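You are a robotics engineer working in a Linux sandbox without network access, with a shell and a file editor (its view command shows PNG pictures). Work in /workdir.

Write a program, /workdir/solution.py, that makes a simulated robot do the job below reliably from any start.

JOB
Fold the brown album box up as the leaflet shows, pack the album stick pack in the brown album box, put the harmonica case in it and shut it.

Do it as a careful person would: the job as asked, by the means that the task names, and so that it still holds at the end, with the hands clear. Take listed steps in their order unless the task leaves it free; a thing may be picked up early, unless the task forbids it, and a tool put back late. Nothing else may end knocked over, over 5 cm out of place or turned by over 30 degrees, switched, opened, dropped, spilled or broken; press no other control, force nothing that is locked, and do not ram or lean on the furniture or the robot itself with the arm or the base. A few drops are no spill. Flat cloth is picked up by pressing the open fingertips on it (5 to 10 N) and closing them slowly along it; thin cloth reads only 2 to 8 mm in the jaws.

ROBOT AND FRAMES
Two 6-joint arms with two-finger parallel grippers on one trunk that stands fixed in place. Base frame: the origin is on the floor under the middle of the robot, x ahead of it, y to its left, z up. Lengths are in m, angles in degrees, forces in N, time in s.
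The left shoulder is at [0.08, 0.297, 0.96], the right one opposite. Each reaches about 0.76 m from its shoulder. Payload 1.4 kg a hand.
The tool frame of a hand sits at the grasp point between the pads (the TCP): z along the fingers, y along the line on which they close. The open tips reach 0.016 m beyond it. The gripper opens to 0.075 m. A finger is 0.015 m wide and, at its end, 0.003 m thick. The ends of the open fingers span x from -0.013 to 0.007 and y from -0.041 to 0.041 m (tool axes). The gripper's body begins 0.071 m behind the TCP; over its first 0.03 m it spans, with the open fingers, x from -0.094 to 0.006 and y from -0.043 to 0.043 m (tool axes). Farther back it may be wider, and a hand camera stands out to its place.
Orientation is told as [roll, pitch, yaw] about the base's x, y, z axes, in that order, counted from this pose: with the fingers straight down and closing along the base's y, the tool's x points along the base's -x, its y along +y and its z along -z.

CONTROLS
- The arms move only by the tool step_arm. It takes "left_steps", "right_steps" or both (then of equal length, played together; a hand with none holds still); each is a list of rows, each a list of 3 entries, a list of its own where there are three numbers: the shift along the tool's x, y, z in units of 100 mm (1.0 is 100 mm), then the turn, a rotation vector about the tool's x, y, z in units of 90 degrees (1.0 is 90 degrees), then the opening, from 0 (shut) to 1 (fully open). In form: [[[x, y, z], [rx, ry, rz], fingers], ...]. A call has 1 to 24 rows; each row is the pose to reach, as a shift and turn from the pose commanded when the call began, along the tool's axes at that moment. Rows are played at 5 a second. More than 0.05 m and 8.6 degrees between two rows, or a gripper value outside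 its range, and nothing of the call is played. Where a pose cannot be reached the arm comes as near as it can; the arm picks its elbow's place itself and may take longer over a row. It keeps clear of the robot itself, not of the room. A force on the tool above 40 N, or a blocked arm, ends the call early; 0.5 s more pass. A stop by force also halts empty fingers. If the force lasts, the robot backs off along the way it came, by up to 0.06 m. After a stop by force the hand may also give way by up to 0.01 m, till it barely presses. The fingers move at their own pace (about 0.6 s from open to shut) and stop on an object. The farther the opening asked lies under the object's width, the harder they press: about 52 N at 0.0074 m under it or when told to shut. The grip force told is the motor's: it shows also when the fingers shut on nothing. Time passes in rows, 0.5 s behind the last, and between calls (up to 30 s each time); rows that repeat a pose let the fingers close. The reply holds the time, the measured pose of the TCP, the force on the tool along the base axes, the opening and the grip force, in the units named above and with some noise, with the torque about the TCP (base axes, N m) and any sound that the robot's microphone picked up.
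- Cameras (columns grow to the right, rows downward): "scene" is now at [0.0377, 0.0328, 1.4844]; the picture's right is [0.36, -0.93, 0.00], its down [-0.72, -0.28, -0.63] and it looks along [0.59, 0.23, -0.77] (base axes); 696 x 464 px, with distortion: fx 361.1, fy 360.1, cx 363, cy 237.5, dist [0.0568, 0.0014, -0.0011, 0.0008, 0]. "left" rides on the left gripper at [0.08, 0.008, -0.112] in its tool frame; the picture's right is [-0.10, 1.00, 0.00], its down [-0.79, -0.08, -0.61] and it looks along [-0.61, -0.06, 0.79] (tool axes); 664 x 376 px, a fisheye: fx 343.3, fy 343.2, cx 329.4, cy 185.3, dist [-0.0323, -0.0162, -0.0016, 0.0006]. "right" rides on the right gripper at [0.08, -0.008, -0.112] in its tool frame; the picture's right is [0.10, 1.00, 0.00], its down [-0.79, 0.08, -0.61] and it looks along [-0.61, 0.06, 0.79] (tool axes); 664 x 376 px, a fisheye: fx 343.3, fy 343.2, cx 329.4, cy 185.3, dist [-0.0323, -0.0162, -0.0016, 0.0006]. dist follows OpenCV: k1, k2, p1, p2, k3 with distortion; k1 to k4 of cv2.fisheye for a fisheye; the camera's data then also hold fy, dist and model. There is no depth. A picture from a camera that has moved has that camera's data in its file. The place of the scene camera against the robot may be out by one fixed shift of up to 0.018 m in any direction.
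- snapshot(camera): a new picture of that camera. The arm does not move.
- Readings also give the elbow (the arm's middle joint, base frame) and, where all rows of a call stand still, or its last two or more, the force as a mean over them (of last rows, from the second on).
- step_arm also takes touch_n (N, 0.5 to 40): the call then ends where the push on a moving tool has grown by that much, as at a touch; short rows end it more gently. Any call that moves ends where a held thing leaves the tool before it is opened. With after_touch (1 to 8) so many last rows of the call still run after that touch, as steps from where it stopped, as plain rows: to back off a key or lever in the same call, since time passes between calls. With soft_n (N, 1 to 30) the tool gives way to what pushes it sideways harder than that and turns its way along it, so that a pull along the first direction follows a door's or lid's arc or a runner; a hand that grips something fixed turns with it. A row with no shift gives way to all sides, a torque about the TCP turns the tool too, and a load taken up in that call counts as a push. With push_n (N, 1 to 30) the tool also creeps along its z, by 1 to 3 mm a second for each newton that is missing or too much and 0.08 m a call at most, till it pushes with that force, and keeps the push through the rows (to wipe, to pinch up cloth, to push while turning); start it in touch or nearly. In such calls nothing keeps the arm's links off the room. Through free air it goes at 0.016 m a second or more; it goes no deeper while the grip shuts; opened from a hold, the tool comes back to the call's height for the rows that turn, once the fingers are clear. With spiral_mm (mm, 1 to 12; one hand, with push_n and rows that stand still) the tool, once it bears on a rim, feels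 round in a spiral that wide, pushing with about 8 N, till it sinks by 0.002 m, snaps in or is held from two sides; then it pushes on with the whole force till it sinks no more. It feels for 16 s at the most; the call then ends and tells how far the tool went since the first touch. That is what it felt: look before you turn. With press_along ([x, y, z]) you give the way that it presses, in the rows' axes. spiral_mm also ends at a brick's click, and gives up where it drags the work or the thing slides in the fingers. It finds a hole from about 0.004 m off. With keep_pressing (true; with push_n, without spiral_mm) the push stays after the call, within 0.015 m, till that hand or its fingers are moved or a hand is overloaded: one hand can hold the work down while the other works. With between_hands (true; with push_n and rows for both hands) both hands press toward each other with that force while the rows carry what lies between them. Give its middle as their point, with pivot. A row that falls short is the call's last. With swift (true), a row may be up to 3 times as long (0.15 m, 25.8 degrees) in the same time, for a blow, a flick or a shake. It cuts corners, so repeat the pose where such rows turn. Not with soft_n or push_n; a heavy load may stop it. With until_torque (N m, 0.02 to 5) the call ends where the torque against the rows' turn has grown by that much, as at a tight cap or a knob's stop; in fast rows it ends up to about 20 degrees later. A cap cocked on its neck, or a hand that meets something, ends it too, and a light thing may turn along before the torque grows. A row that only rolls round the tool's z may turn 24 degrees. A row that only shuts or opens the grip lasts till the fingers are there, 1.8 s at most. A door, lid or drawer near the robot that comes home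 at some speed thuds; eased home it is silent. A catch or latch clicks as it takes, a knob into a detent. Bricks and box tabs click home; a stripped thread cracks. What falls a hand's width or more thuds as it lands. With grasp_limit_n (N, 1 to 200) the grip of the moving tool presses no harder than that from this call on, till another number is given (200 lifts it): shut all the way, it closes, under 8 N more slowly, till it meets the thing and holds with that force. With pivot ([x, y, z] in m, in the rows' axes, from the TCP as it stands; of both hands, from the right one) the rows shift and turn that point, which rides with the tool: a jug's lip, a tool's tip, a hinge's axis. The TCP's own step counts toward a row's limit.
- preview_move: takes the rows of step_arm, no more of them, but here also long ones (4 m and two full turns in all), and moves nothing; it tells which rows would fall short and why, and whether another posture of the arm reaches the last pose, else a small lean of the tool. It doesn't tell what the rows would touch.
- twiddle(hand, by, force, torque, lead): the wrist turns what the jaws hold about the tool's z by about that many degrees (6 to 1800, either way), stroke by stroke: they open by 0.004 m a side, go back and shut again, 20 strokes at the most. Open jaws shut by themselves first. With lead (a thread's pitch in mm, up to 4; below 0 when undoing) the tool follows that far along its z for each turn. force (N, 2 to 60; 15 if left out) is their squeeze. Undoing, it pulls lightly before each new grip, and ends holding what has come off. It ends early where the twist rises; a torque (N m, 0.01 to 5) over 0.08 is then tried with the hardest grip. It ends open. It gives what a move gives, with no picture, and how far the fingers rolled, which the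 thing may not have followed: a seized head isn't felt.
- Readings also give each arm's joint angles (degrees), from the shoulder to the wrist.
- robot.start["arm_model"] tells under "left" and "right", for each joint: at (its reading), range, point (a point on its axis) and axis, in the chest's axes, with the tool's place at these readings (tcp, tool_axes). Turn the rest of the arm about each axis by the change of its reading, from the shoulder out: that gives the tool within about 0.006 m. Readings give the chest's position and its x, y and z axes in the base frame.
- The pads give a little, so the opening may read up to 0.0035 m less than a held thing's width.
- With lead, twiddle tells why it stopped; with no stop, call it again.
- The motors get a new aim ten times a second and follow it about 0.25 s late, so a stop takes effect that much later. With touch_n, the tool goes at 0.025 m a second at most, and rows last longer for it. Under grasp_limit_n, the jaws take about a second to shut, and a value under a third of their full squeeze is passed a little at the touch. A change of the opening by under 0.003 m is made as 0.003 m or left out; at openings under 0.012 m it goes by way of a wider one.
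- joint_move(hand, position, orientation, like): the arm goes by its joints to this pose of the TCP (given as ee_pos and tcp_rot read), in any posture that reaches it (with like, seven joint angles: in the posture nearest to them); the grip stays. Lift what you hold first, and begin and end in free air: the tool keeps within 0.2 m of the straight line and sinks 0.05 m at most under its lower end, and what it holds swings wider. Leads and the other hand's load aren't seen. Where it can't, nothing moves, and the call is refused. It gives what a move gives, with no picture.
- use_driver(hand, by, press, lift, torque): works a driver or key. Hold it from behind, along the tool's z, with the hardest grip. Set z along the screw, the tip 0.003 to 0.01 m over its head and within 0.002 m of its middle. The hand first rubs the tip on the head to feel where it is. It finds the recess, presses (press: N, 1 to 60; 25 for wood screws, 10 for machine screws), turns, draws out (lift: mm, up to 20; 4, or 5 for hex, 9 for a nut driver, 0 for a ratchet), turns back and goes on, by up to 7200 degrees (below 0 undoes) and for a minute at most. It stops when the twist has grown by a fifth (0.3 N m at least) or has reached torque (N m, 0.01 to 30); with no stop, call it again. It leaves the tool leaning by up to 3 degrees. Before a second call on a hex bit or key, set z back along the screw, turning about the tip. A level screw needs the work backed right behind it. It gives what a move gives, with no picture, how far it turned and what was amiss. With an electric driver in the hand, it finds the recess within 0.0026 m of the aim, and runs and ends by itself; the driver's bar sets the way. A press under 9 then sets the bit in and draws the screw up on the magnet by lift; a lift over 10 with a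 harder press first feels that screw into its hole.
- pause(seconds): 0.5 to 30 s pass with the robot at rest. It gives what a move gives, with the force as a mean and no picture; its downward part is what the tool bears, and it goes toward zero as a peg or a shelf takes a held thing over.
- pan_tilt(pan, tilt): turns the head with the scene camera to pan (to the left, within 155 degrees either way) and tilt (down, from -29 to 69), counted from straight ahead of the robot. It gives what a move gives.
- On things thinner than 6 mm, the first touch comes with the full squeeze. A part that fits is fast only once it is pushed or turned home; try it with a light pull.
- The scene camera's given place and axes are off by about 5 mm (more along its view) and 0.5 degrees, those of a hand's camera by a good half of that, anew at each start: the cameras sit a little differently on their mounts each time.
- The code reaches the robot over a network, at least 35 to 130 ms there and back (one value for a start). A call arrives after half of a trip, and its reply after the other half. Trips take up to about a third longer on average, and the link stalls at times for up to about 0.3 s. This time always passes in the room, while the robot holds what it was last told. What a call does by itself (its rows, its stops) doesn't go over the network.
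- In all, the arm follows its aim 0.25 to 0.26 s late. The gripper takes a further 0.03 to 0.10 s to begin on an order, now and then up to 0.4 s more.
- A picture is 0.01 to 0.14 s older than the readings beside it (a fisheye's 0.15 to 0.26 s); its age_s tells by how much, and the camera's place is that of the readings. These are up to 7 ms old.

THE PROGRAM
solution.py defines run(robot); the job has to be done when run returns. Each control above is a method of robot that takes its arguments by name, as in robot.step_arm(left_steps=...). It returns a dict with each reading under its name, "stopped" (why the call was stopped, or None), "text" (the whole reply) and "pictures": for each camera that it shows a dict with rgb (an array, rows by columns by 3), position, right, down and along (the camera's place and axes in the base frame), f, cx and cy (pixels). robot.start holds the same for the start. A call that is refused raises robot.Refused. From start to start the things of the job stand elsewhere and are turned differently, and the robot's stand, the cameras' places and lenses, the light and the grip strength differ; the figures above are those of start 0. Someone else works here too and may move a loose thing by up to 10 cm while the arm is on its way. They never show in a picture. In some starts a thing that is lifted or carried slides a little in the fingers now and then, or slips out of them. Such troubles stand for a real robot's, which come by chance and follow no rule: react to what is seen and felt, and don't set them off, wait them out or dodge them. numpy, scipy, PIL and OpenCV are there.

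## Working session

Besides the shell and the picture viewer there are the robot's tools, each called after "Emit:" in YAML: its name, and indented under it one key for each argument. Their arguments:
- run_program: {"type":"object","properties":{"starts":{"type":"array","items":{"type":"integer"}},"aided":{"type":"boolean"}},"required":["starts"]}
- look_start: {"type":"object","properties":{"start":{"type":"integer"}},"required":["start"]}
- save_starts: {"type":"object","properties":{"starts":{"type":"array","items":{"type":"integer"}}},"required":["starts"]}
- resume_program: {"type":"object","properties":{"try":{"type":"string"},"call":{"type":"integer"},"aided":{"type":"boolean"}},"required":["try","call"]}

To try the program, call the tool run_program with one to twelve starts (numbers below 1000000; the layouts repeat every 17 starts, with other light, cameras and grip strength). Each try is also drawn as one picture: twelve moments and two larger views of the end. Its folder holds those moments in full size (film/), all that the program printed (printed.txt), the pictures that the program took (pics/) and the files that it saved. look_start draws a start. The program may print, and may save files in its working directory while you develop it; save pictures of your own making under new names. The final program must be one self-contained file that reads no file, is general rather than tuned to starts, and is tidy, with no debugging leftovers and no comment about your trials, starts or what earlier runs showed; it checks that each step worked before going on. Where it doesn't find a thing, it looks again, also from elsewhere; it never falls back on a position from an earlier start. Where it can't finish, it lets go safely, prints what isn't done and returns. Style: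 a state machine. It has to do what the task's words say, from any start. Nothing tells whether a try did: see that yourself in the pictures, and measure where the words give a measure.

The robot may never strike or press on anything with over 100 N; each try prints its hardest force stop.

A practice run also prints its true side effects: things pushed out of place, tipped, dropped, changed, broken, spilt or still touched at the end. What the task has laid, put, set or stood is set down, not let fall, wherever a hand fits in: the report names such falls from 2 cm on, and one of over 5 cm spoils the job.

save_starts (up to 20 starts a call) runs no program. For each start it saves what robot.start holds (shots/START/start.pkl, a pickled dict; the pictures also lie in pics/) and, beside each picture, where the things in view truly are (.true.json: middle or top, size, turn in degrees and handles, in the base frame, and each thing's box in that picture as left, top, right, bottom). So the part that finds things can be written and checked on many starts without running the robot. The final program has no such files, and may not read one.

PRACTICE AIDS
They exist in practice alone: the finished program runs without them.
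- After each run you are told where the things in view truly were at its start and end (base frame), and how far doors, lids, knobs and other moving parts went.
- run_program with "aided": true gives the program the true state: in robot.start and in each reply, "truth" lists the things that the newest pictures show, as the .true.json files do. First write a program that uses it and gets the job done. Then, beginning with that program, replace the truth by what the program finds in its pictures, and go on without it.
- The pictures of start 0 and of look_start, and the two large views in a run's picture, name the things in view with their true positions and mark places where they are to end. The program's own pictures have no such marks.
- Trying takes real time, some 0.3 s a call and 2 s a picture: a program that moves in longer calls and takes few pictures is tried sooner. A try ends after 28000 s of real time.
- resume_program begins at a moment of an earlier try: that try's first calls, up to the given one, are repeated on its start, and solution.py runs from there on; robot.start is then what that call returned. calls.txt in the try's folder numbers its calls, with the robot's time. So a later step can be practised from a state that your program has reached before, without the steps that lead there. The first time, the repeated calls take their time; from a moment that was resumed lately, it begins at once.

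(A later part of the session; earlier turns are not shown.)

```bash
cd /workdir/dev; cat src/55_strokes.py
```

```text
class Pitcher(WallHolder):
    """Holds a side wall and pitches the box, so that its front comes off the table."""

    WAYS = (("side L", "side R"), [48], [-1], range(0, 25, 5))      # clear of the inner wall and of the back ear

    @property
    def outline(self):
        return [self.pose(0, WIDE, 55), self.pose(0, press=14), self.pose(self.pitch)]

    @property
    def duet(self):
        return [self.pose(self.pitch)] * 2 + [self.pose(0, press=14)] * 4

    @property
    def pitch(self):
        """The pitch that lifts the front crease by half the base's depth."""
        return np.arcsin(HALF_Y / (HALF_Y + self.hinge)) / RAD

    def front_crease(self, pitch):
        return polar(HALF_Y + self.hinge, pitch) - (HALF_Y + self.hinge, 0)


class Roller(Straddle):
    """Pushes the front wall up and rolls its inner wall over the ears and down into the box."""

    WAYS = ((0, 35, -35), (1, -1), range(-25, 26, 5))
    # The inner fingertip's place, the hand's tilt, the gap, the push inward and the push down.
    OVER = ((-11, 83, -31, 68, 3, 0), (-23, 79, -31, 68, 5, 2), (-32, 72, -31, 68, 4.5, 3.5))
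    ASTRIDE = (-38, 68, -31, 47, 4.5, 4.5)
    DOWN = ((-43, 57, -21, 48, 3.5, 6), (-43, 48, -13, 46, 3.5, 7), (-39, 40, -8, 40, 3.5, 9), (-32, 31, -3, 33, 3, 10),
            (-30, 18, 0, 30, 3, 10), (-27, 7, 0, 27, 3, 8))

    def __init__(self, frames, along, flip, lean):
        super().__init__(frames, "front", along, flip, lean)
        self.cost += abs(along) / 10 + 99 * (flip * lean > 10)       # else the hand's body would sit on the wall

    @property
    def outline(self):
        return [self.vantage()] + self.duet

    @property
    def duet(self):
        return [self.tip((80, 100), -35), self.tip((-10, 165), -20)] + [
            self.station(*station) for station in (self.ASTRIDE, self.DOWN[1], self.DOWN[-1])] + [self.pinch(0)]

    def vantage(self):
        return self.pose((10, 120), 0, 0, WIDE)

    def tip(self, place, tilt, gap=0, **loads):
        return self.pose(place, -gap / 2 - 1.5, tilt, gap, **loads)

    def station(self, out, up, tilt, gap, inward, press):
        return self.tip((out, up), tilt, gap, inward=inward, press=press)

    @staticmethod
    def behind(front, slope, along):
        """The place behind the inner wall when the front wall and itself have these slopes."""
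        return polar(48.9, front) + polar(6.5, front + 0.25 * (slope - front)) + polar(along, slope) + polar(3, slope - 90)

    def raise_wall(self, arm, holder, hold):
        """Gets behind the front while the other hand pitches the box, and stands it up as the box comes level."""
        rig, taken, crease = arm.rig, holder.here().at, hold.front_crease(hold.pitch)
        holder.glide(*[hold.pose(p, press=1) for p in np.linspace(0, hold.pitch, 6)], spin=25)
        start = crease + polar(107, hold.pitch - 2) - polar(30, 65)
        middle, last = crease + self.behind(65, 70, 28), self.behind(78, 86, 30)
        arm.glide(self.tip(start + (45, 50), -35), self.tip(start + (16, 0), -35))
        for pose in (self.tip((start + middle) / 2 + 5, -35, inward=0.2), self.tip(middle, -30, inward=0.4),
                     self.tip(crease + last, -20, inward=0.7)):
            rig.follow({arm: pose}, 0.008, speed=0.04)
        pitches = np.linspace(hold.pitch, 0, 16)[1:]
        rig.move({arm: [self.tip(hold.front_crease(p) + last, -20, inward=1) for p in pitches],
                  holder: [hold.pose(p, press=1) for p in pitches]}, speed=0.2)
        self.origin = self.origin + (holder.here().at - taken) * (1, 1, 0)
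        holder.glide(hold.pose(0, press=14))
        arm.lead = np.zeros(3)
        shut, opened = self.tip(last, -20, inward=1), self.station(8, 85, -31, 68, 1, 0)
        arm.glide(*[shut.towards(opened, k) for k in np.linspace(0, 1, 9)[1:]])

    def inner_tip(self, arm):
        return self.measure(arm, -arm.width * 500 - 1.5)

    def come_up(self, arm, height):
        """Brings the open hand up to a front that is half raised already."""
        arm.glide(self.station(110, 100, -31, 68, 0, 0), self.station(100, 62, -31, 68, 0, 0),
                  self.station(50, 68, -31, 68, 0, 0))
        arm.glide(self.station(15, height, -31, 68, 0.7, 0), speed=0.04)

    def bend_over(self, arm, firmness):
        """Takes the inner wall over the ears, leaning harder where it holds back; tells whether it was felt to go."""
        for out, up, tilt, gap, inward, press in self.OVER:
            for extra in range(5):
                arm.glide(self.station(out, up, tilt, gap, inward * firmness + extra, press * firmness), speed=0.04)
                short = self.inner_tip(arm)[0] - out
                if short < 7:
                    break
            if abs(short) > 17:
                return False
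        return True

    def roll_down(self, arm, fresh):
        """Takes the inner wall down into the box, pressing harder where it holds back; tells whether it went."""
        arm.glide(self.station(*self.ASTRIDE), dwell=2, speed=0.03)
        if fresh and self.inner_tip(arm)[1] < 55:
            return False
        stuck = 0
        for out, up, tilt, gap, inward, press in self.DOWN:
            for extra in range(4):
                arm.glide(self.station(out, up, tilt, gap - 2 * extra, inward, press + 3 * extra), speed=0.04)
                if self.inner_tip(arm)[1] < up + 7:
                    stuck = 0
                    break
            else:
                stuck += 1
            if stuck > 1:
                break
        return not stuck

    def roll(self, arm, holder, hold, front, bend):
        """Rolls the wall into the box from these angles of its foot and its top; tells whether it is pinched there."""
        if front < 40:
            self.raise_wall(arm, holder, hold)
        else:
            holder.glide(hold.pose(0, press=14))
            self.come_up(arm, 80 if bend < 60 else 68)
        return (bend >= 60 or self.bend_over(arm, np.interp(bend, (8, 20), (1, 0.5)))) \
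            and self.roll_down(arm, bend < 15) and self.clamp(arm)

    def pinch(self, gap):
        return self.pose((1.5, 2), max(gap, 9) / 2, 0, max(gap, 9), press=3, inward=3 * (gap > 15),
                         squeeze=max(9 - gap, 0))

    def clamp(self, arm):
        """Pinches the two walls together at their foot; tells whether they are between the fingers."""
        arm.glide(self.pinch(19), dwell=2)
        arm.glide(self.pinch(0), dwell=5)
        self.origin = self.origin + self.out * (self.measure(arm)[0] + 3) / 1000
        return arm.width > 0.0045

    def lock(self, arm, other, presser):
        """Eases the pinch while the other hand presses on the wall's top, till the tabs click into their slots."""
        for press in (16, 22, 26, 30):
            other.glide(presser.pose(press=press), speed=0.02, dwell=2)
            for gap in (10, 13, 0):
                if arm.rig.clicks < 2:
                    arm.glide(self.pinch(gap), dwell=4)
            presser.recover(other)
            if arm.rig.clicks >= 2:
                break
        other.glide(presser.pose(3), presser.pose(60))
        arm.glide(self.pose((-3, 5), 0, 0, 28), dwell=2)
        arm.glide(self.pose((-3, 75), 0, 0, 28))


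class Presser:
    """Presses on one end of the front wall's top with the shut fingertips."""

    WAYS = ((-75, 75), (-90, -70), range(5, 50, 10), (0, 20))

    def __init__(self, frames, x, heading, lean, stoop):
        self.at = on_card(frames, x, 5 - HALF_Y, WALL + 4)
        self.R = frames[0][0] @ rot(EY * np.sign(x) * lean) @ facing(heading, stoop)
        self.point = TIP + EX * (0.003 if stoop else -0.003)
        self.down = frames[0][0] @ (0, -sin(stoop / 3), -1)
        self.cost = lean / 15 + abs(heading + 90) / 7 + stoop / 3

    @property
    def outline(self):
        return [self.pose(60), self.pose(press=22)]

    @property
    def duet(self):
        return self.outline

    def pose(self, up=0, press=0):
        return Pose(self.at + EZ * up / 1000, self.R, 0, self.point, self.down * press)

    def recover(self, arm):
        """Lifts fingertips that have slid off the wall, and aims them more to its other side."""
        here = arm.here(self.point)
        if here.at[2] < self.at[2] - 0.014:
            arm.glide(here, here.but(at=(*here.at[:2], self.at[2] + 0.015)))
            self.at = self.at - unit((here.at - self.at) * (1, 1, 0)) * 0.003
            arm.glide(self.pose(8))


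class Packer:
    """Holds an item by its long sides; the hand may lean along the item."""

    WAYS = ((0, 180), range(-20, 45, 5))

    def __init__(self, frames, item, turn, lean):
        self.item, self.lean, self.cost = item, lean, abs(lean) / 10
        self.berth = Footing(on_card(frames, item.berth, 7, 0), bearing(frames[0][0][:, 1]) + turn)

    @property
    def outline(self):
        return [self.vantage(self.berth), self.pose(self.berth, 70, WIDE), self.pose(self.berth, THICK)]

    def vantage(self, footing):
        pose = self.pose(footing, 0, WIDE)
        back = pose.R @ (0.02, 0, -0.075)
        return pose.but(at=pose.at + back + EZ * (0.07 - back[2]))

    def pose(self, footing, up, spare=0, press=0, shut=False):
        """The fingertips are at the item when that stands `up` mm over this footing."""
        return Pose(footing.place + EZ * (up + 7) / 1000, facing(footing.turn, self.lean),
                    min(self.item.size[1] + spare / 1000, FULL_OPEN), push=-EZ * press, aim=0 if shut else None)

    def holds(self, arm):
        return abs(arm.width - self.item.size[1]) < 0.006

    def take(self, arm):
        footing = self.item.footing
        arm.glide(self.pose(footing, 35, 20), self.pose(footing, 0, 20), speed=0.05)
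        arm.glide(self.pose(footing, 0, 3), dwell=1)
        arm.glide(self.pose(footing, 0, shut=True), dwell=8, grasp_limit_n=25)
        return self.holds(arm)

    def way(self, hand, start, obstacles):
        """Poses that take the item from this footing to over its berth, no higher than it and the hand need."""
        places = np.linspace(start.place, self.berth.place, 16)
        turns = np.linspace(*[wrap(end.turn - bearing(end.place - ROOT[hand])) for end in (start, self.berth)], 16)
        footings = [Footing(place, turn + bearing(place - ROOT[hand])) for place, turn in zip(places, turns)]
        ups = []
        for footing in footings:
            pose = self.pose(footing, 0)
            middles, radii = hand_balls(pose.tcp, pose.R, pose.width)
            feet, reach = np.vstack([middles - EZ * radii[:, None], footing.place]), np.append(radii + 0.025, 0.085)
            apart = obstacles[:, None] - feet
            ups.append(apart[np.linalg.norm(apart[..., :2], axis=-1) < reach][:, 2].max(initial=0) * 1000 + 13)
        return [self.pose(footing, up, shut=True) for footing, up in zip(footings, ndimage.maximum_filter1d(ups, 3))]

    def carry(self, arm, obstacles):
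        """Sets the item down at its berth, or back where it was if the way is barred; tells whether it got there."""
        way = self.way(arm.hand, self.item.footing, obstacles)
        for part in (way[:1], way[1:8], way[8:], [self.pose(self.berth, 14, shut=True)]):
            went = arm.glide(*part, speed=0.1)
            if not self.holds(arm):
                return False
            if not went:
                arm.glide(*[self.pose(self.item.footing, up, shut=True) for up in (70, 11)])
                arm.glide(self.pose(self.item.footing, 0, press=3, shut=True), speed=0.02)
                return False
        arm.glide(self.pose(self.berth, THICK, press=3, shut=True), speed=0.02)
        return self.holds(arm)

    def release(self, arm):
        here = arm.here().but(width=min(self.item.size[1] + 0.014, FULL_OPEN))
        arm.glide(here, dwell=3, grasp_limit_n=200)
        arm.glide(here.but(at=(*here.at[:2], TABLE + 0.08)))


class Puller:
    """Draws an item nearer with the shut fingertips pressed on its top."""

    WAYS = [(lean, roll) for lean in range(0, 64, 7) for roll in (0, 90, -90) if roll or lean < 45]

    def __init__(self, hand, item, lean, roll):
        self.hand, self.item, self.lean, self.roll = hand, item, lean, roll

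    def pose(self, place, up=0, press=0, pull=(0, 0, 0)):
        R = facing(bearing(place - ROOT[self.hand]), self.lean, self.roll)
        return Pose((*place[:2], TABLE + self.item.size[2] + up / 1000), R, 0,
                    TIP - np.sign(R[2].round(2)) * (0.005, 0.003, 0), pull - EZ * press)

    def draw(self, arm, goal):
        start = self.item.footing.place
        arm.glide(self.pose(start, 35), self.pose(start, 10))
        arm.glide(self.pose(start, press=4), speed=0.02)
        arm.glide(*[self.pose(at, press=4, pull=unit(goal - start) * 1.5) for at in np.linspace(start, goal, 6)],
                  speed=0.05)
        arm.glide(self.pose(goal), self.pose(goal, 50))


class Closer(Straddle):
    """Lifts the lid and brings it over; `total` is the lid's fold plus that of the back wall."""

    AJAR = 149
    WAYS = ((1, -1), range(-25, 26, 5))

    def __init__(self, frames, flip, lean):
        super().__init__(frames, "back", 0, flip, lean)
        self.low = Straddle(frames, "back", 0, flip, flip * min(flip * lean, 5))        # keeps its body off the table
        self.reach, self.proud = 48, 0      # where the finger bears at last: how far in, and how far off the lid

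    @property
    def outline(self):
        return [self.pose((200, 120), 0, -15, WIDE), self.entry(0, 0), self.tip((220, 3), -50), self.under(193, 30),
                self.under(193, 69), self.under(66, 58), self.behind(90, 12, 75), self.tip((-43, 93), -33, WIDE)] \
            + self.duet

    @property
    def duet(self):
        return [self.astride(self.AJAR)] * 2

    def tip(self, place, tilt, gap=0, **loads):
        return (self.low if place[1] < 20 else self).pose(place, -gap / 2 - 3, tilt, gap, **loads)

    def under(self, radius, slope, force=0):
        """The fingertips are this far from the foot of the back wall, and push it round."""
        return self.tip(polar(radius, slope), -50, inward=force * sin(slope), press=-force * cos(slope))

    def behind(self, back, lid, along, force=0):
        """The fingertips push on the lid, this far from its crease."""
        total = back + lid
        return self.tip(polar(48.9, back) + polar(along, total) + polar(THICK / 2, total - 90),
                        np.interp(total, (70, 100), (-50, -45)), inward=force * sin(total), press=-force * cos(total))

    def lid_height(self, total):
        return 48.9 - (self.reach * sin(total) + THICK / 2) / cos(total)

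    def astride(self, total, inward=1, press=3):
        """One finger bears on the lid, and the other backs the back wall."""
        return self.tip((-self.reach, self.lid_height(total) + self.proud), -45,
                        min((self.reach + 2) / cos(45) - 3, WIDE), inward=inward, press=press)

    def entry(self, back, lid):
        """Where the hand begins: behind the back wall if that stands up, or else beyond the lid's end."""
        return self.under(100, 28) if back + lid > 62 else self.tip(polar(48.9, back) + polar(196, back + lid) + (0, 40), -50)

    def pry(self, arm):
        """Feels for the table beyond the lid's end, and slides under that end just clear of it, lest the tips jam."""
        for place in ((234, 18), (224, 10)):
            arm.rig.follow({arm: self.tip(place, -50)}, 0.012)
        arm.glide(self.tip((220, 0), -50, press=1), speed=0.02, dwell=1)
        floor = self.measure(arm, -3)[1]
        for _ in range(3):
            out = min(self.measure(arm, -3)[0], 218)
            if arm.glide(self.tip((out, floor + 0.5), -50), self.tip((193, floor + 1), -50, inward=1), speed=0.02):
                break
        arm.rig.follow({arm: self.tip((192, 12), -50, inward=1)}, 0.008, speed=0.03)
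        arm.lead = np.zeros(3)

    def lift(self, arm, slope):
        """Lifts the lid till its end clears the hand's body, and slides down to its root; yields whether each move went."""
        if slope < 10:
            self.pry(arm)
        else:
            yield arm.glide(self.under(240, slope - 8), self.under(190, slope - 8))
        yield arm.glide(*[self.under(190, angle, 1.2) for angle in np.linspace(max(slope, 10), 69, 6)], speed=0.06)
        yield arm.glide(self.under(95, 69, 1))

    def sweep(self, arm, back, lid):
        """Stands the back wall up before it bends the lid, as else the wings would run into the ears."""
        if back + lid <= 62:
            yield from self.lift(arm, back + 0.75 * lid)
        lid = max(lid, 10)
        for angle, force in ((56, 1), (68, 3), (80, 3.5), (90, 3.5)):     # above the crease, where a fingertip would catch
            yield arm.rig.follow({arm: self.behind(angle, lid, 18, force)}, 0.008, speed=0.04)
        arm.lead = arm.lead * EZ
        for fold, along, force in ((12, 75, 2), (24, 75, 3.5), (36, 68, 3.5), (46, 62, 3.5)):
            if fold > lid:
                yield arm.rig.follow({arm: self.behind(90, fold, along, force)}, 0.012)
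        for gap in (0, WIDE):
            yield arm.glide(self.tip((-43, 93), -33, gap, inward=3, press=2), speed=0.04, dwell=gap > 0)

    def settle(self, arm):
        """Presses the lid down till it is ajar, and stops pushing the box; tells whether it went."""
        for total in (143, 147, self.AJAR):
            arm.rig.follow({arm: self.astride(total, 2.5)}, 0.012)
        out, up = self.measure(arm, -arm.width * 500 - 3)
        self.reach, arm.lead = np.clip(-out, 36, 53), arm.lead * EZ
        arm.glide(self.astride(self.AJAR))
        return -out > 32 and up < self.lid_height(self.AJAR) + 12

    def bear(self, arm, total):
        """Notes where the finger is on a lid that is seen to stand at this angle."""
        out, up = self.measure(arm, -arm.width * 500 - 3)
        self.reach = np.clip(-out, 36, 53)
        self.proud = np.clip(up - self.lid_height(total), -8, 8)

    def leave(self, arm):
        arm.lead = np.zeros(3)
        arm.glide(*[self.tip(place, -45, WIDE) for place in ((5 - self.reach, 88), (-15, 105), (30, 110), (90, 110))],
                  speed=0.05)


class Tucker(Straddle):
    """Holds the box down while the lid comes over; then one finger leads the flap in, and the other the lid down."""

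    WAYS = Closer.WAYS
    GAP = 40

    def __init__(self, frames, flip, lean):
        super().__init__(frames, "front", 0, flip, lean)

    @property
    def outline(self):
        return [self.aside(), self.hold(40), self.hold(press=14), self.tip((-10, 138))] + self.duet

    @property
    def duet(self):
        return [self.tip((-15, 53)), self.tip((10, 27), press=7)]

    def tip(self, place, **loads):
        return self.pose(place, self.GAP / 2, -35, self.GAP, **loads)

    def hold(self, up=0, press=0):
        return self.pose((-2.5, 50 + up), 0, -40, 0, press=press, inward=press / 4)

    def hold_down(self, arm):
        """Sets the shut fingertips on the front wall's top, and only then presses."""
        arm.glide(self.hold(40))
        arm.rig.follow({arm: self.hold(12)}, 0.008)
        arm.glide(self.hold(-2), speed=0.02, dwell=1)
        arm.glide(self.hold(press=14))
        arm.lead = np.zeros(3)

    def aside(self, back=0):
        pose = self.pose((70, 100), 0, -45, 0)
        return pose.but(at=pose.at + pose.R @ (0.04, 0, -back))

    @staticmethod
    def on_flap(back, total, flap):
        """A place on the flap's outer face, near its edge."""
        out, up = polar(48.9, back) + polar(153.1, total) + polar(31, total + flap) + polar(THICK / 2, total + flap - 90)
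        return np.array([-out - 2 * HALF_Y, up])

    def lead(self, arm, closer, stations):
        """Goes through these places with these pushes, which the other hand meets behind the back wall."""
        for place, inward in stations:
            goal = self.tip(place, inward=inward, press=1.5)
            backing = closer.goal.but(at=closer.goal.at - closer.lead, push=self.out * inward)
            arm.rig.move({arm: [goal], closer: [backing]}, speed=0.05)
            arm.catch_up(goal, 0.012)

    def bend(self, arm, closer, back, total, flap):
        above = self.on_flap(back, total - 8, flap)
        arm.glide(self.tip(above + (40, 5)), self.tip(above))
        arm.glide(self.tip(self.on_flap(back, total + 1, flap + 5), press=1), speed=0.04)
        self.lead(arm, closer, (((-4, 100), 1), ((-6, 91), 2.5), ((-12, 83), 3.5), ((-13, 81), 3.5)))

    def lower(self, arm, closer):
        self.lead(arm, closer, (((-14, 79), 3.5), ((-15, 72), 3.5), ((-15.5, 63), 3.5), ((-15.5, 54), 3.5)))
        arm.lead = arm.lead * EZ
        self.lead(arm, closer, (((-9, 57), 1), ((11, 57), 0)))

    def press(self, arm):
        for out in (10, 18):
            arm.glide(self.tip((out, 27), press=7), speed=0.03)
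            if self.measure(arm, self.GAP / 2)[1] < 40:
                break
            arm.glide(self.tip((out, 58)), self.tip((out + 9, 58)))     # the outer finger came down on the front wall
        arm.rig.call("pause", seconds=10)
        arm.lead = np.zeros(3)
        arm.glide(self.tip((out, 34)), self.tip((out + 4, 55)), self.aside(), speed=0.04)
```

```bash
cd /workdir/runs/094_start60; cat ../../dev/mont.py | head -30; ls film; sed -n 520,610p calls.txt | awk '{printf "%s %s %s | ", $1,$2,$4}'; python3 - <<'EOF'
from PIL import Image, ImageDraw
import glob
fs=sorted(f for f in glob.glob('pics/*.png') if int(f[5:8])>=546)
W,H=400,240
im=Image.new('RGB',(W*4,H*((len(fs)+3)//4)))
for i,f in enumerate(fs):
    p=Image.open(f).convert('RGB')
    if 'scene' in f: p=p.crop((290,150,590,330))
    p=p.resize((W,H)); ImageDraw.Draw(p).text((4,4),f[5:-4],fill=(255,255,0))
    im.paste(p,(W*(i%4),H*(i//4)))
im.save('/tmp/m.png')
EOF
```

```text
import sys,glob,cv2,numpy as np,os
# usage: mont.py run cols scale name...   (names: 004_left, film/03, or a glob)
if os.path.exists('/tmp/m.png'): os.remove('/tmp/m.png')
run=sorted(glob.glob('/workdir/runs/%s*'%(sys.argv[1] if sys.argv[1]!='-' else '')))[-1]; cols=int(sys.argv[2]); sc=float(sys.argv[3])
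ims=[]
for n in sys.argv[4:]:
    crop=None
    if ':' in n: n,c=n.split(':'); crop=list(map(int,c.split(',')))
    fs=sorted(glob.glob(f'{run}/pics/{n}.png')+glob.glob(f'{run}/{n}.png')+glob.glob(f'{run}/{n}.jpg'))
    for f in fs:
        im=cv2.imread(f)
        if '/pics/' in f and 'scene' not in f: im=cv2.rotate(im,cv2.ROTATE_180)
        if crop: im=im[crop[1]:crop[3],crop[0]:crop[2]]
        im=cv2.resize(im,None,fx=sc,fy=sc,interpolation=cv2.INTER_AREA if sc<1 else cv2.INTER_CUBIC)
        cv2.putText(im,os.path.basename(f)[:-4],(3,14),0,0.5,(0,255,255),1); ims.append(im)
W=max(i.shape[1] for i in ims); rows=[]
for k in range(0,len(ims),cols):
    g=ims[k:k+cols]; H=max(i.shape[0] for i in g); r=np.zeros((H,W*cols,3),np.uint8)
    for j,i in enumerate(g): r[:i.shape[0],j*W:j*W+i.shape[1]]=i
    rows.append(r)
cv2.imwrite('/tmp/m.png',np.vstack(rows))
00_0s.png
01_49s.png
02_106s.png
03_172s.png
04_271s.png
05_418s.png
06_639s.png
07_774s.png
08_961s.png
09_1145s.png
10_1316s.png
11_1446s.png
520 1045.2 step_arm | 521 1046.2 step_arm | 522 1047.1 step_arm | 523 1048.1 step_arm | 524 1048.8 step_arm | 525 1049.6 step_arm | 526 1053.8 step_arm | 527 1055.8 step_arm | 528 1057.2 step_arm | 529 1058.8 step_arm | 530 1060.1 step_arm | 531 1061.5 step_arm | 532 1064.2 step_arm | 533 1068.6 step_arm | 534 1079.2 pause | 535 1080.2 pan_tilt | 536 1081.3 pause | 537 1081.3 snapshot | 538 1092.5 step_arm | 539 1092.6 snapshot | 540 1097.1 step_arm | 541 1098.7 step_arm | 542 1099.8 step_arm | 543 1101.4 step_arm | 544 1103.3 step_arm | 545 1105.6 step_arm | 546 1106.8 step_arm | 547 1108.0 step_arm | 548 1108.9 step_arm | 549 1110.5 step_arm | 550 1111.4 step_arm | 551 1112.4 step_arm | 552 1113.3 step_arm | 553 1114.2 step_arm | 554 1115.5 step_arm | 555 1119.6 step_arm |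 556 1121.4 step_arm | 557 1122.8 step_arm | 558 1124.3 step_arm | 559 1125.7 step_arm | 560 1127.0 step_arm | 561 1129.8 step_arm | 562 1134.2 step_arm | 563 1144.8 pause | 564 1145.8 pan_tilt | 565 1146.8 pause | 566 1146.9 snapshot | 567 1153.2 step_arm | 568 1153.2 snapshot | 569 1157.7 step_arm | 570 1159.3 step_arm | 571 1160.5 step_arm | 572 1162.2 step_arm | 573 1164.0 step_arm | 574 1166.3 step_arm | 575 1167.5 step_arm | 576 1168.5 step_arm | 577 1169.2 step_arm | 578 1171.2 step_arm | 579 1172.2 step_arm | 580 1173.2 step_arm | 581 1173.9 step_arm | 582 1174.8 step_arm | 583 1176.1 step_arm | 584 1179.2 step_arm | 585 1179.3 snapshot | 586 1183.4 step_arm | 587 1184.2 step_arm | 588 1184.2 snapshot | 589 1187.3 step_arm | 590 1188.1 step_arm | 591 1190.2 step_arm | 592 1191.6 step_arm | 593 1192.6 step_arm | 594 1193.3 step_arm | 595 1194.1 step_arm | 596 1194.8 step_arm | 597 1194.9 snapshot | 598 1197.0 step_arm | 599 1197.8 step_arm | 600 1198.5 step_arm | 601 1199.5 step_arm | 602 1200.3 step_arm | 603 1201.5 step_arm | 604 1203.1 step_arm | 605 1213.6 pause | 606 1217.2 step_arm | 607 1217.2 snapshot | 608 1225.8 snapshot | 609 1230.5 step_arm | 610 1231.4 step_arm | 
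```

View /tmp/m.png

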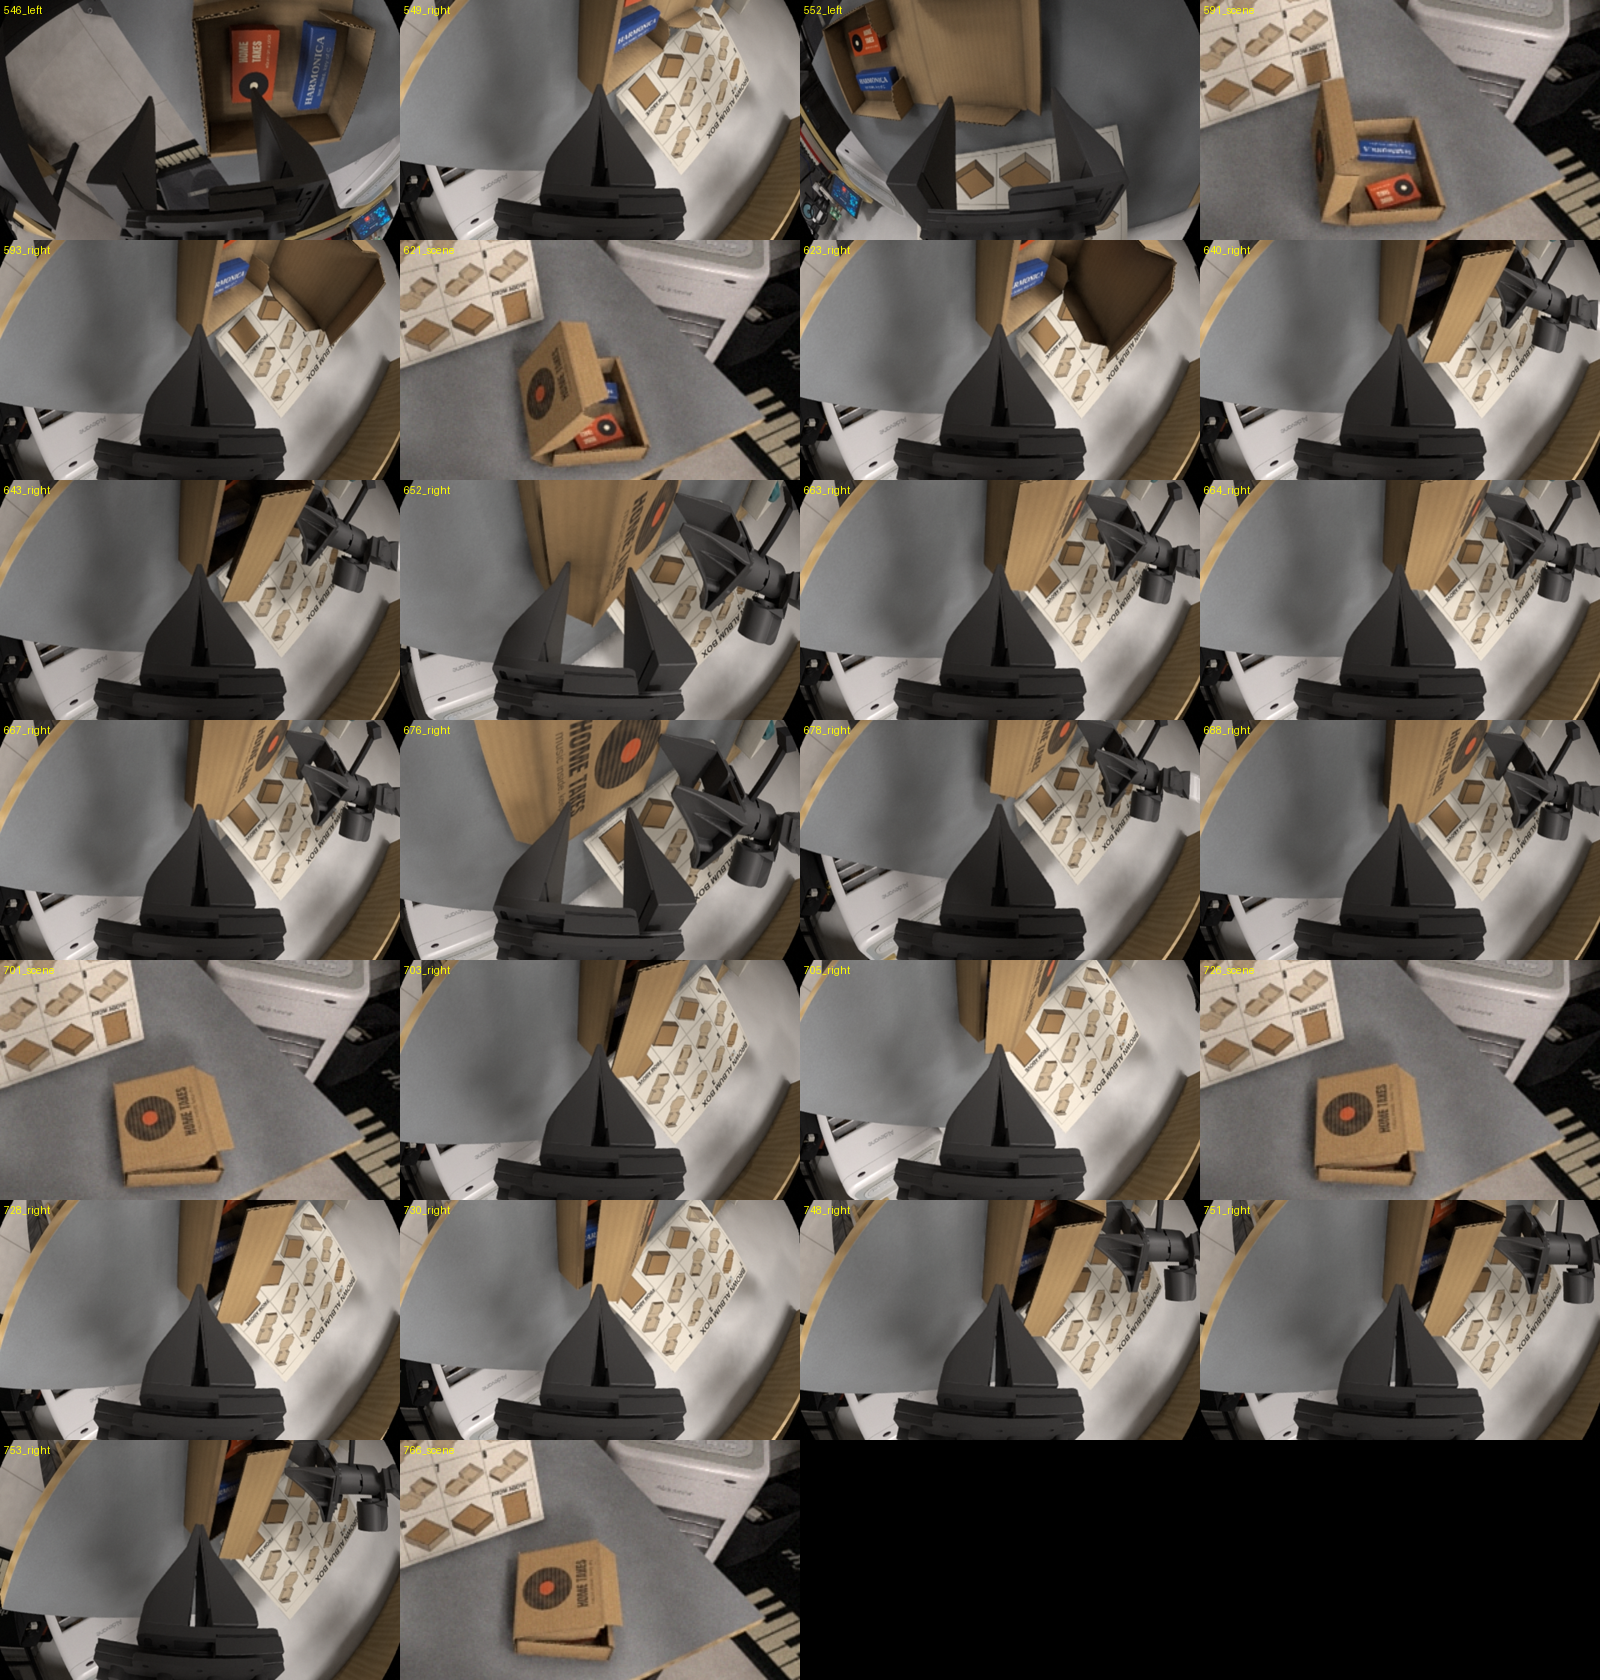

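```bash
cd /workdir/dev; ./mk.sh; cat dbg.py | head -120
```

```text
# ---- development helpers
import json, pickle, os, time, sys, io, base64, zlib, traceback
np.set_printoptions(precision=1, suppress=True, linewidth=220)
LOG = open('log.txt', 'w') if os.path.exists('solution.py') and not os.path.exists('dev') else None
OPT = dict(stop=None, mirror=False, save=True)
CKS = {}
def P(*a): print(*a, file=LOG, flush=True)
TN = {'left side':'side L','right side':'side R','left front ear':'front ear L','right front ear':'front ear R','left back ear':'back ear L','right back ear':'back ear R','front wall':'front','wall top':'top','inner wall':'inner','back wall':'back','lid':'lid','lid flap':'flap','left lid wing':'wing L','right lid wing':'wing R'}
def things(tr):
    if not tr: return {}
    tr = tr['things'] if isinstance(tr, dict) else tr
    return {t['name'].replace('brown album box', '').strip() or 'box': t for t in tr}
def short(n): return ''.join(w[0] for w in n.split()) if ' ' in n else n
PIV = {'lid flap': (0, 283.7), 'wall top': (0, -130.6), 'front wall': (0, -81.7), 'back wall': (0, 81.7), 'lid': (0, 130.6), 'left side': (-96.6, 0), 'right side': (96.6, 0)}
def truepose(T):
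    ks = [k for k in PIV if k in T and k in D.get('fresh', T) and 'box' in D.get('fresh', T) and abs(T[k]['pivot'][2] - 0.7415) < 0.0016]
    A = np.array([(0, 0)] + [PIV[k] for k in ks]) @ [1, 1j]; Bq = np.array([T['box']['centre'][:2]] + [T[k]['pivot'][:2] for k in ks]) @ [1e3, 1e3j]
    z = ((Bq - Bq.mean()) * np.conj(A - A.mean())).sum() + 6000 * np.exp(1j * T['box']['yaw'] * RAD); z /= abs(z); c = Bq.mean() - z * A.mean()
    return np.array([c.real, c.imag, np.angle(z) / RAD])
def tangles(T): return {TN[k]: t['now'] for k, t in T.items() if k in TN}
def bstate(b): return ' '.join('%s=%.0f' % (short(k), a) for k, a in b.angles().items() if abs(a) > 0.7) + ' box%s' % b.box
def overlay(b, view, sc=1, x=None):
    im = cv2.resize(view.picture['rgb'][:, :, ::-1], None, fx=sc, fy=sc, interpolation=cv2.INTER_CUBIC); cam = b.camera(view, x)[0]
    m = cv2.resize(view.blind.astype(np.uint8), None, fx=sc, fy=sc); cv2.drawContours(im, cv2.findContours(m, cv2.RETR_LIST, cv2.CHAIN_APPROX_NONE)[0], -1, (255, 0, 0), 1)
    for f, seek, image, col in ((CARD.contours, step_along, view.brown, (0, 0, 255)), (CARD.rims, ridge_along, view.flutes, (0, 255, 0))):
        _, px, nm = f(b.frames(x), cam)
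        if not len(px): continue
        sh, ok = seek(image, view.blind, px, nm, 3, 0.05)
        for p, good, bl in zip(px, ok & (abs(sh) < 1.2), sample(view.blind, px)):
            if not bl: cv2.circle(im, tuple(np.round(((p+.5)*sc-.5)*16).astype(int)), 12, col if good else (255, 255, 255) if col[2] else (255, 255, 0), -1, cv2.LINE_AA, 4)
    return im if view.name == 'scene' else cv2.rotate(im, cv2.ROTATE_180)
D = dict(n=0, T={}, shown={}, bad=0, rig=None, box=None, share=0)
def caller():
    f = sys._getframe(2); names = []; me = arm = None
    while f:
        n = f.f_code.co_name
        if n not in ('call', 'send', 'play', 'move', 'glide', 'follow', '_counted', 'view', '<listcomp>', 'work', 'run', 'wrapped') and not (n == 'swing' and isinstance(f.f_locals.get('self'), Arm)):
            if not names: me, arm = f.f_locals.get('self'), f.f_locals.get('arm')
            names.append(n)
        f = f.f_back
    return names[0] if names else '', me, arm
_call = Rig.call
def _counted(self, control, **k):
    D['rig'] = self; D['n'] += 1; r = _call(self, control, **k); T = things(r.get('truth')); D['T'].update(T); D['fresh'] = T
    D['pending'] = (D['n'], control, caller(), [h for h in ROOT if h + '_steps' in k], r)
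    if control != 'step_arm': flush(self)
    return r
def flush(self):
    if not D.get('pending'): return
    n, control, (name, me, arm), hands, r = D.pop('pending'); s = ''; T = D['fresh']
    for h in hands:
        a = self.arms[h]; w = a.width; s += ' ' + h[0].upper()
        if isinstance(me, Straddle) and (a is arm): s += ' B(%.0f,%.0f) A(%.0f,%.0f) th%.0f' % (*me.measure(a, -w * 500), *me.measure(a, w * 500), rotvec(a.tool()[1] @ me.upright.T) @ me.axis)
        elif name not in ('travel',): F = self.belief.frames(); s += ' (%.0f,%.0f,%.0f)' % tuple((a.here().at - F[1][0]) @ F[0][0] * 1e3)
        s += ' w%.0f' % (w * 1e3) + (' g%.0f' % r[h + '_grip_force'] if r[h + '_grip_force'] > 2 else '')
    if name in OPT.get('forces', ()): s += ' F%.0f,%.0f' % (r['left_contact_force'][2], r['right_contact_force'][2])
    for k, v in sorted(tangles(T).items()):
        if k in OPT.get('fine', ()): s += ' %s=%.1f' % (short(k), v)
        elif abs(v - D['shown'].get(k, 0)) > 1.9: s += ' %s=%.0f' % (short(k), v); D['shown'][k] = v
    if 'box' in T:
        c = np.array([*np.array(T['box']['centre']) * 1e3, T['box']['yaw'], T['box']['tilt']])
        if D['box'] is None or abs(c - D['box']).max() > 1.9: s += ' box(%.0f,%.0f,%.0f' % (c[0], c[1], c[3]) + (',t%.0f)' % c[4] if c[4] > 1 else ')'); D['box'] = c
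    if r['stopped']: s += ' STOP ' + ('left-tool' if 'held thing' in r['stopped'] else r['stopped'][11:260].replace('the force on the tool passed its limit','F') + ''.join(' %s F%s M%s q%s' % (h[0], r[h + '_contact_force'], r[h + '_wrist_torque'], self.arms[h].q) for h in hands))
    for l in r['text'].split('\n'):
        if l and not re.match('time|left_|right_|chest|head pan|stops so far|(left|right) joints allow|stopped|picture', l) and control == 'step_arm': s += ' !' + l.replace('out of reach, approached as far as the arm can', 'OOR')[:200]; D['bad'] += 'reach' in l
    if s or control not in ('snapshot', 'pause'): P('%d %s%s' % (n, name if control == 'step_arm' else control, s))
    if D['bad'] > 12: raise SystemExit
Rig.call = _counted
_play = Rig.play
def _flushed(self, plans, **o):
    try: return _play(self, plans, **o)
    finally: flush(self)
_counted0 = _counted
def _counted(self, control, **k):
    if D.get('pending'): flush(self)
    return _counted0(self, control, **k)
_flushed.__code__ = _flushed.__code__.replace(co_name='play'); Rig.play = _flushed; Rig.call = _counted
_adopt = Belief.adopt
def _adopted(self, fit): D['share'] = fit.merit; D['fit'] = fit; return _adopt(self, fit)
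Belief.adopt = _adopted
_guess = best_guess
def best_guess(belief, view, guesses, span, turn):
    dump_view(view, 'g', x=belief.x.copy(), cov=belief.cov.copy(), mount=belief.mount, guesses=guesses, span=span, turn=turn)
    ok = _guess(belief, view, guesses, span, turn); A = belief.angles()
    P('%d GUESS %s %s %.2f' % (D['n'], view.name[0], 'ok' if ok else 'FAIL', D['share']), ' '.join('%s=%.0f/%.0f' % (short(k), A[k], tangles(D['T']).get(k, -99)) for k in guesses[0]), belief.box); return ok
def dump_view(view, name, **k):
    if OPT['save']: pickle.dump(dict(name=view.name, pic={**view.picture, 'rgb': cv2.imencode('.png', view.picture['rgb'])[1]}, arms=view.arms, T=dict(D['T']), fresh=list(D['fresh']), **k), open('%s%04d.pkl' % (name, D['n']), 'wb'))
_locate = locate
def locate(belief, view, unsure=None, span=0.03, turn=4):
    dump_view(view, 'v', x=belief.x.copy(), cov=belief.cov.copy(), mount=belief.mount, unsure=dict(unsure or {}), span=span, turn=turn); t0 = time.process_time()
    ok = _locate(belief, view, unsure, span, turn); T = D['T']; s = ''; A = belief.angles()
    if 'box' in T: s = 'dbox%s%s' % (belief.box - truepose(T), '' if 'box' in D.get('fresh', T) else '?'); s += ''.join(' %s=%.0f/%.0f' % (short(k), A[k], v) for k, v in tangles(T).items() if abs(A[k] - v) > 2.9 or k in (unsure or {}))
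    else: s = bstate(belief)
    P('%d LOOK %s %s %.2f %s' % (D['n'], view.name[0], 'ok' if ok else 'FAIL', D['share'], s))
    if OPT['mirror'] and 'box' in T:
        for k, v in tangles(T).items():
            if abs(A[k] - v) > 2.5 or not ok: belief.reset(belief.slot(k), v, 1)
        if ok and abs(belief.box - truepose(T) - D.setdefault('off', belief.box - truepose(T))).max() < 9: D['off'] = belief.box - truepose(T)
        elif 'off' in D: belief.reset(belief.part['box'], truepose(T) + D['off'], (1.5, 1.5, .5)); P('  box mirrored'); return True
    return ok
_find = Item.find
def _item_find(self, view, camera, table):
    ok = _find(self, view, camera, table); t = D['T'].get(self.name); b = D['rig'].belief
    if view.name != 'scene': dump_view(view, 'i', x=b.x.copy(), cov=b.cov.copy(), mount=b.mount, item=self.name, table=(table.place, table.turn))
    P('%d ITEM %s %s %s' % (D['n'], self.name[:5], view.name[0], 'no' if not ok else '%s %.0f' % (self.footing.place[:2] * 1e3, self.footing.turn)), 'true %s %.0f' % (np.array(t['centre']) * 1e3, t['yaw']) if t else '')
    return ok
Item.find = _item_find
_room = Bench.make_room
def _make_room(self, steps):
    t0 = time.process_time(); r = _room(self, steps); P('ROOM', [(a.hand[0], *[getattr(x, 'name', x) for x in w]) for a, w in r], "'%.0f')" % steps[0].best(self.site, [self.belief.box])[0], self.belief.box); return r
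Bench.make_room = _make_room
_place = Planner.route
def _placed(self, *a):
    t0 = time.process_time(); r = _place(self, *a); P('PLACE', a[1], '->', r[0][-1], len(r[0]), '%.0f' % r[1], 'cpu %.0f' % (time.process_time() - t0)); return r
Planner.route = _placed
class Saver(pickle.Pickler):
    def persistent_id(self, o):
        if isinstance(o, type) and globals().get(o.__name__) is o: return o.__name__
        if o is D['rig'].robot: return 'ROBOT'
```

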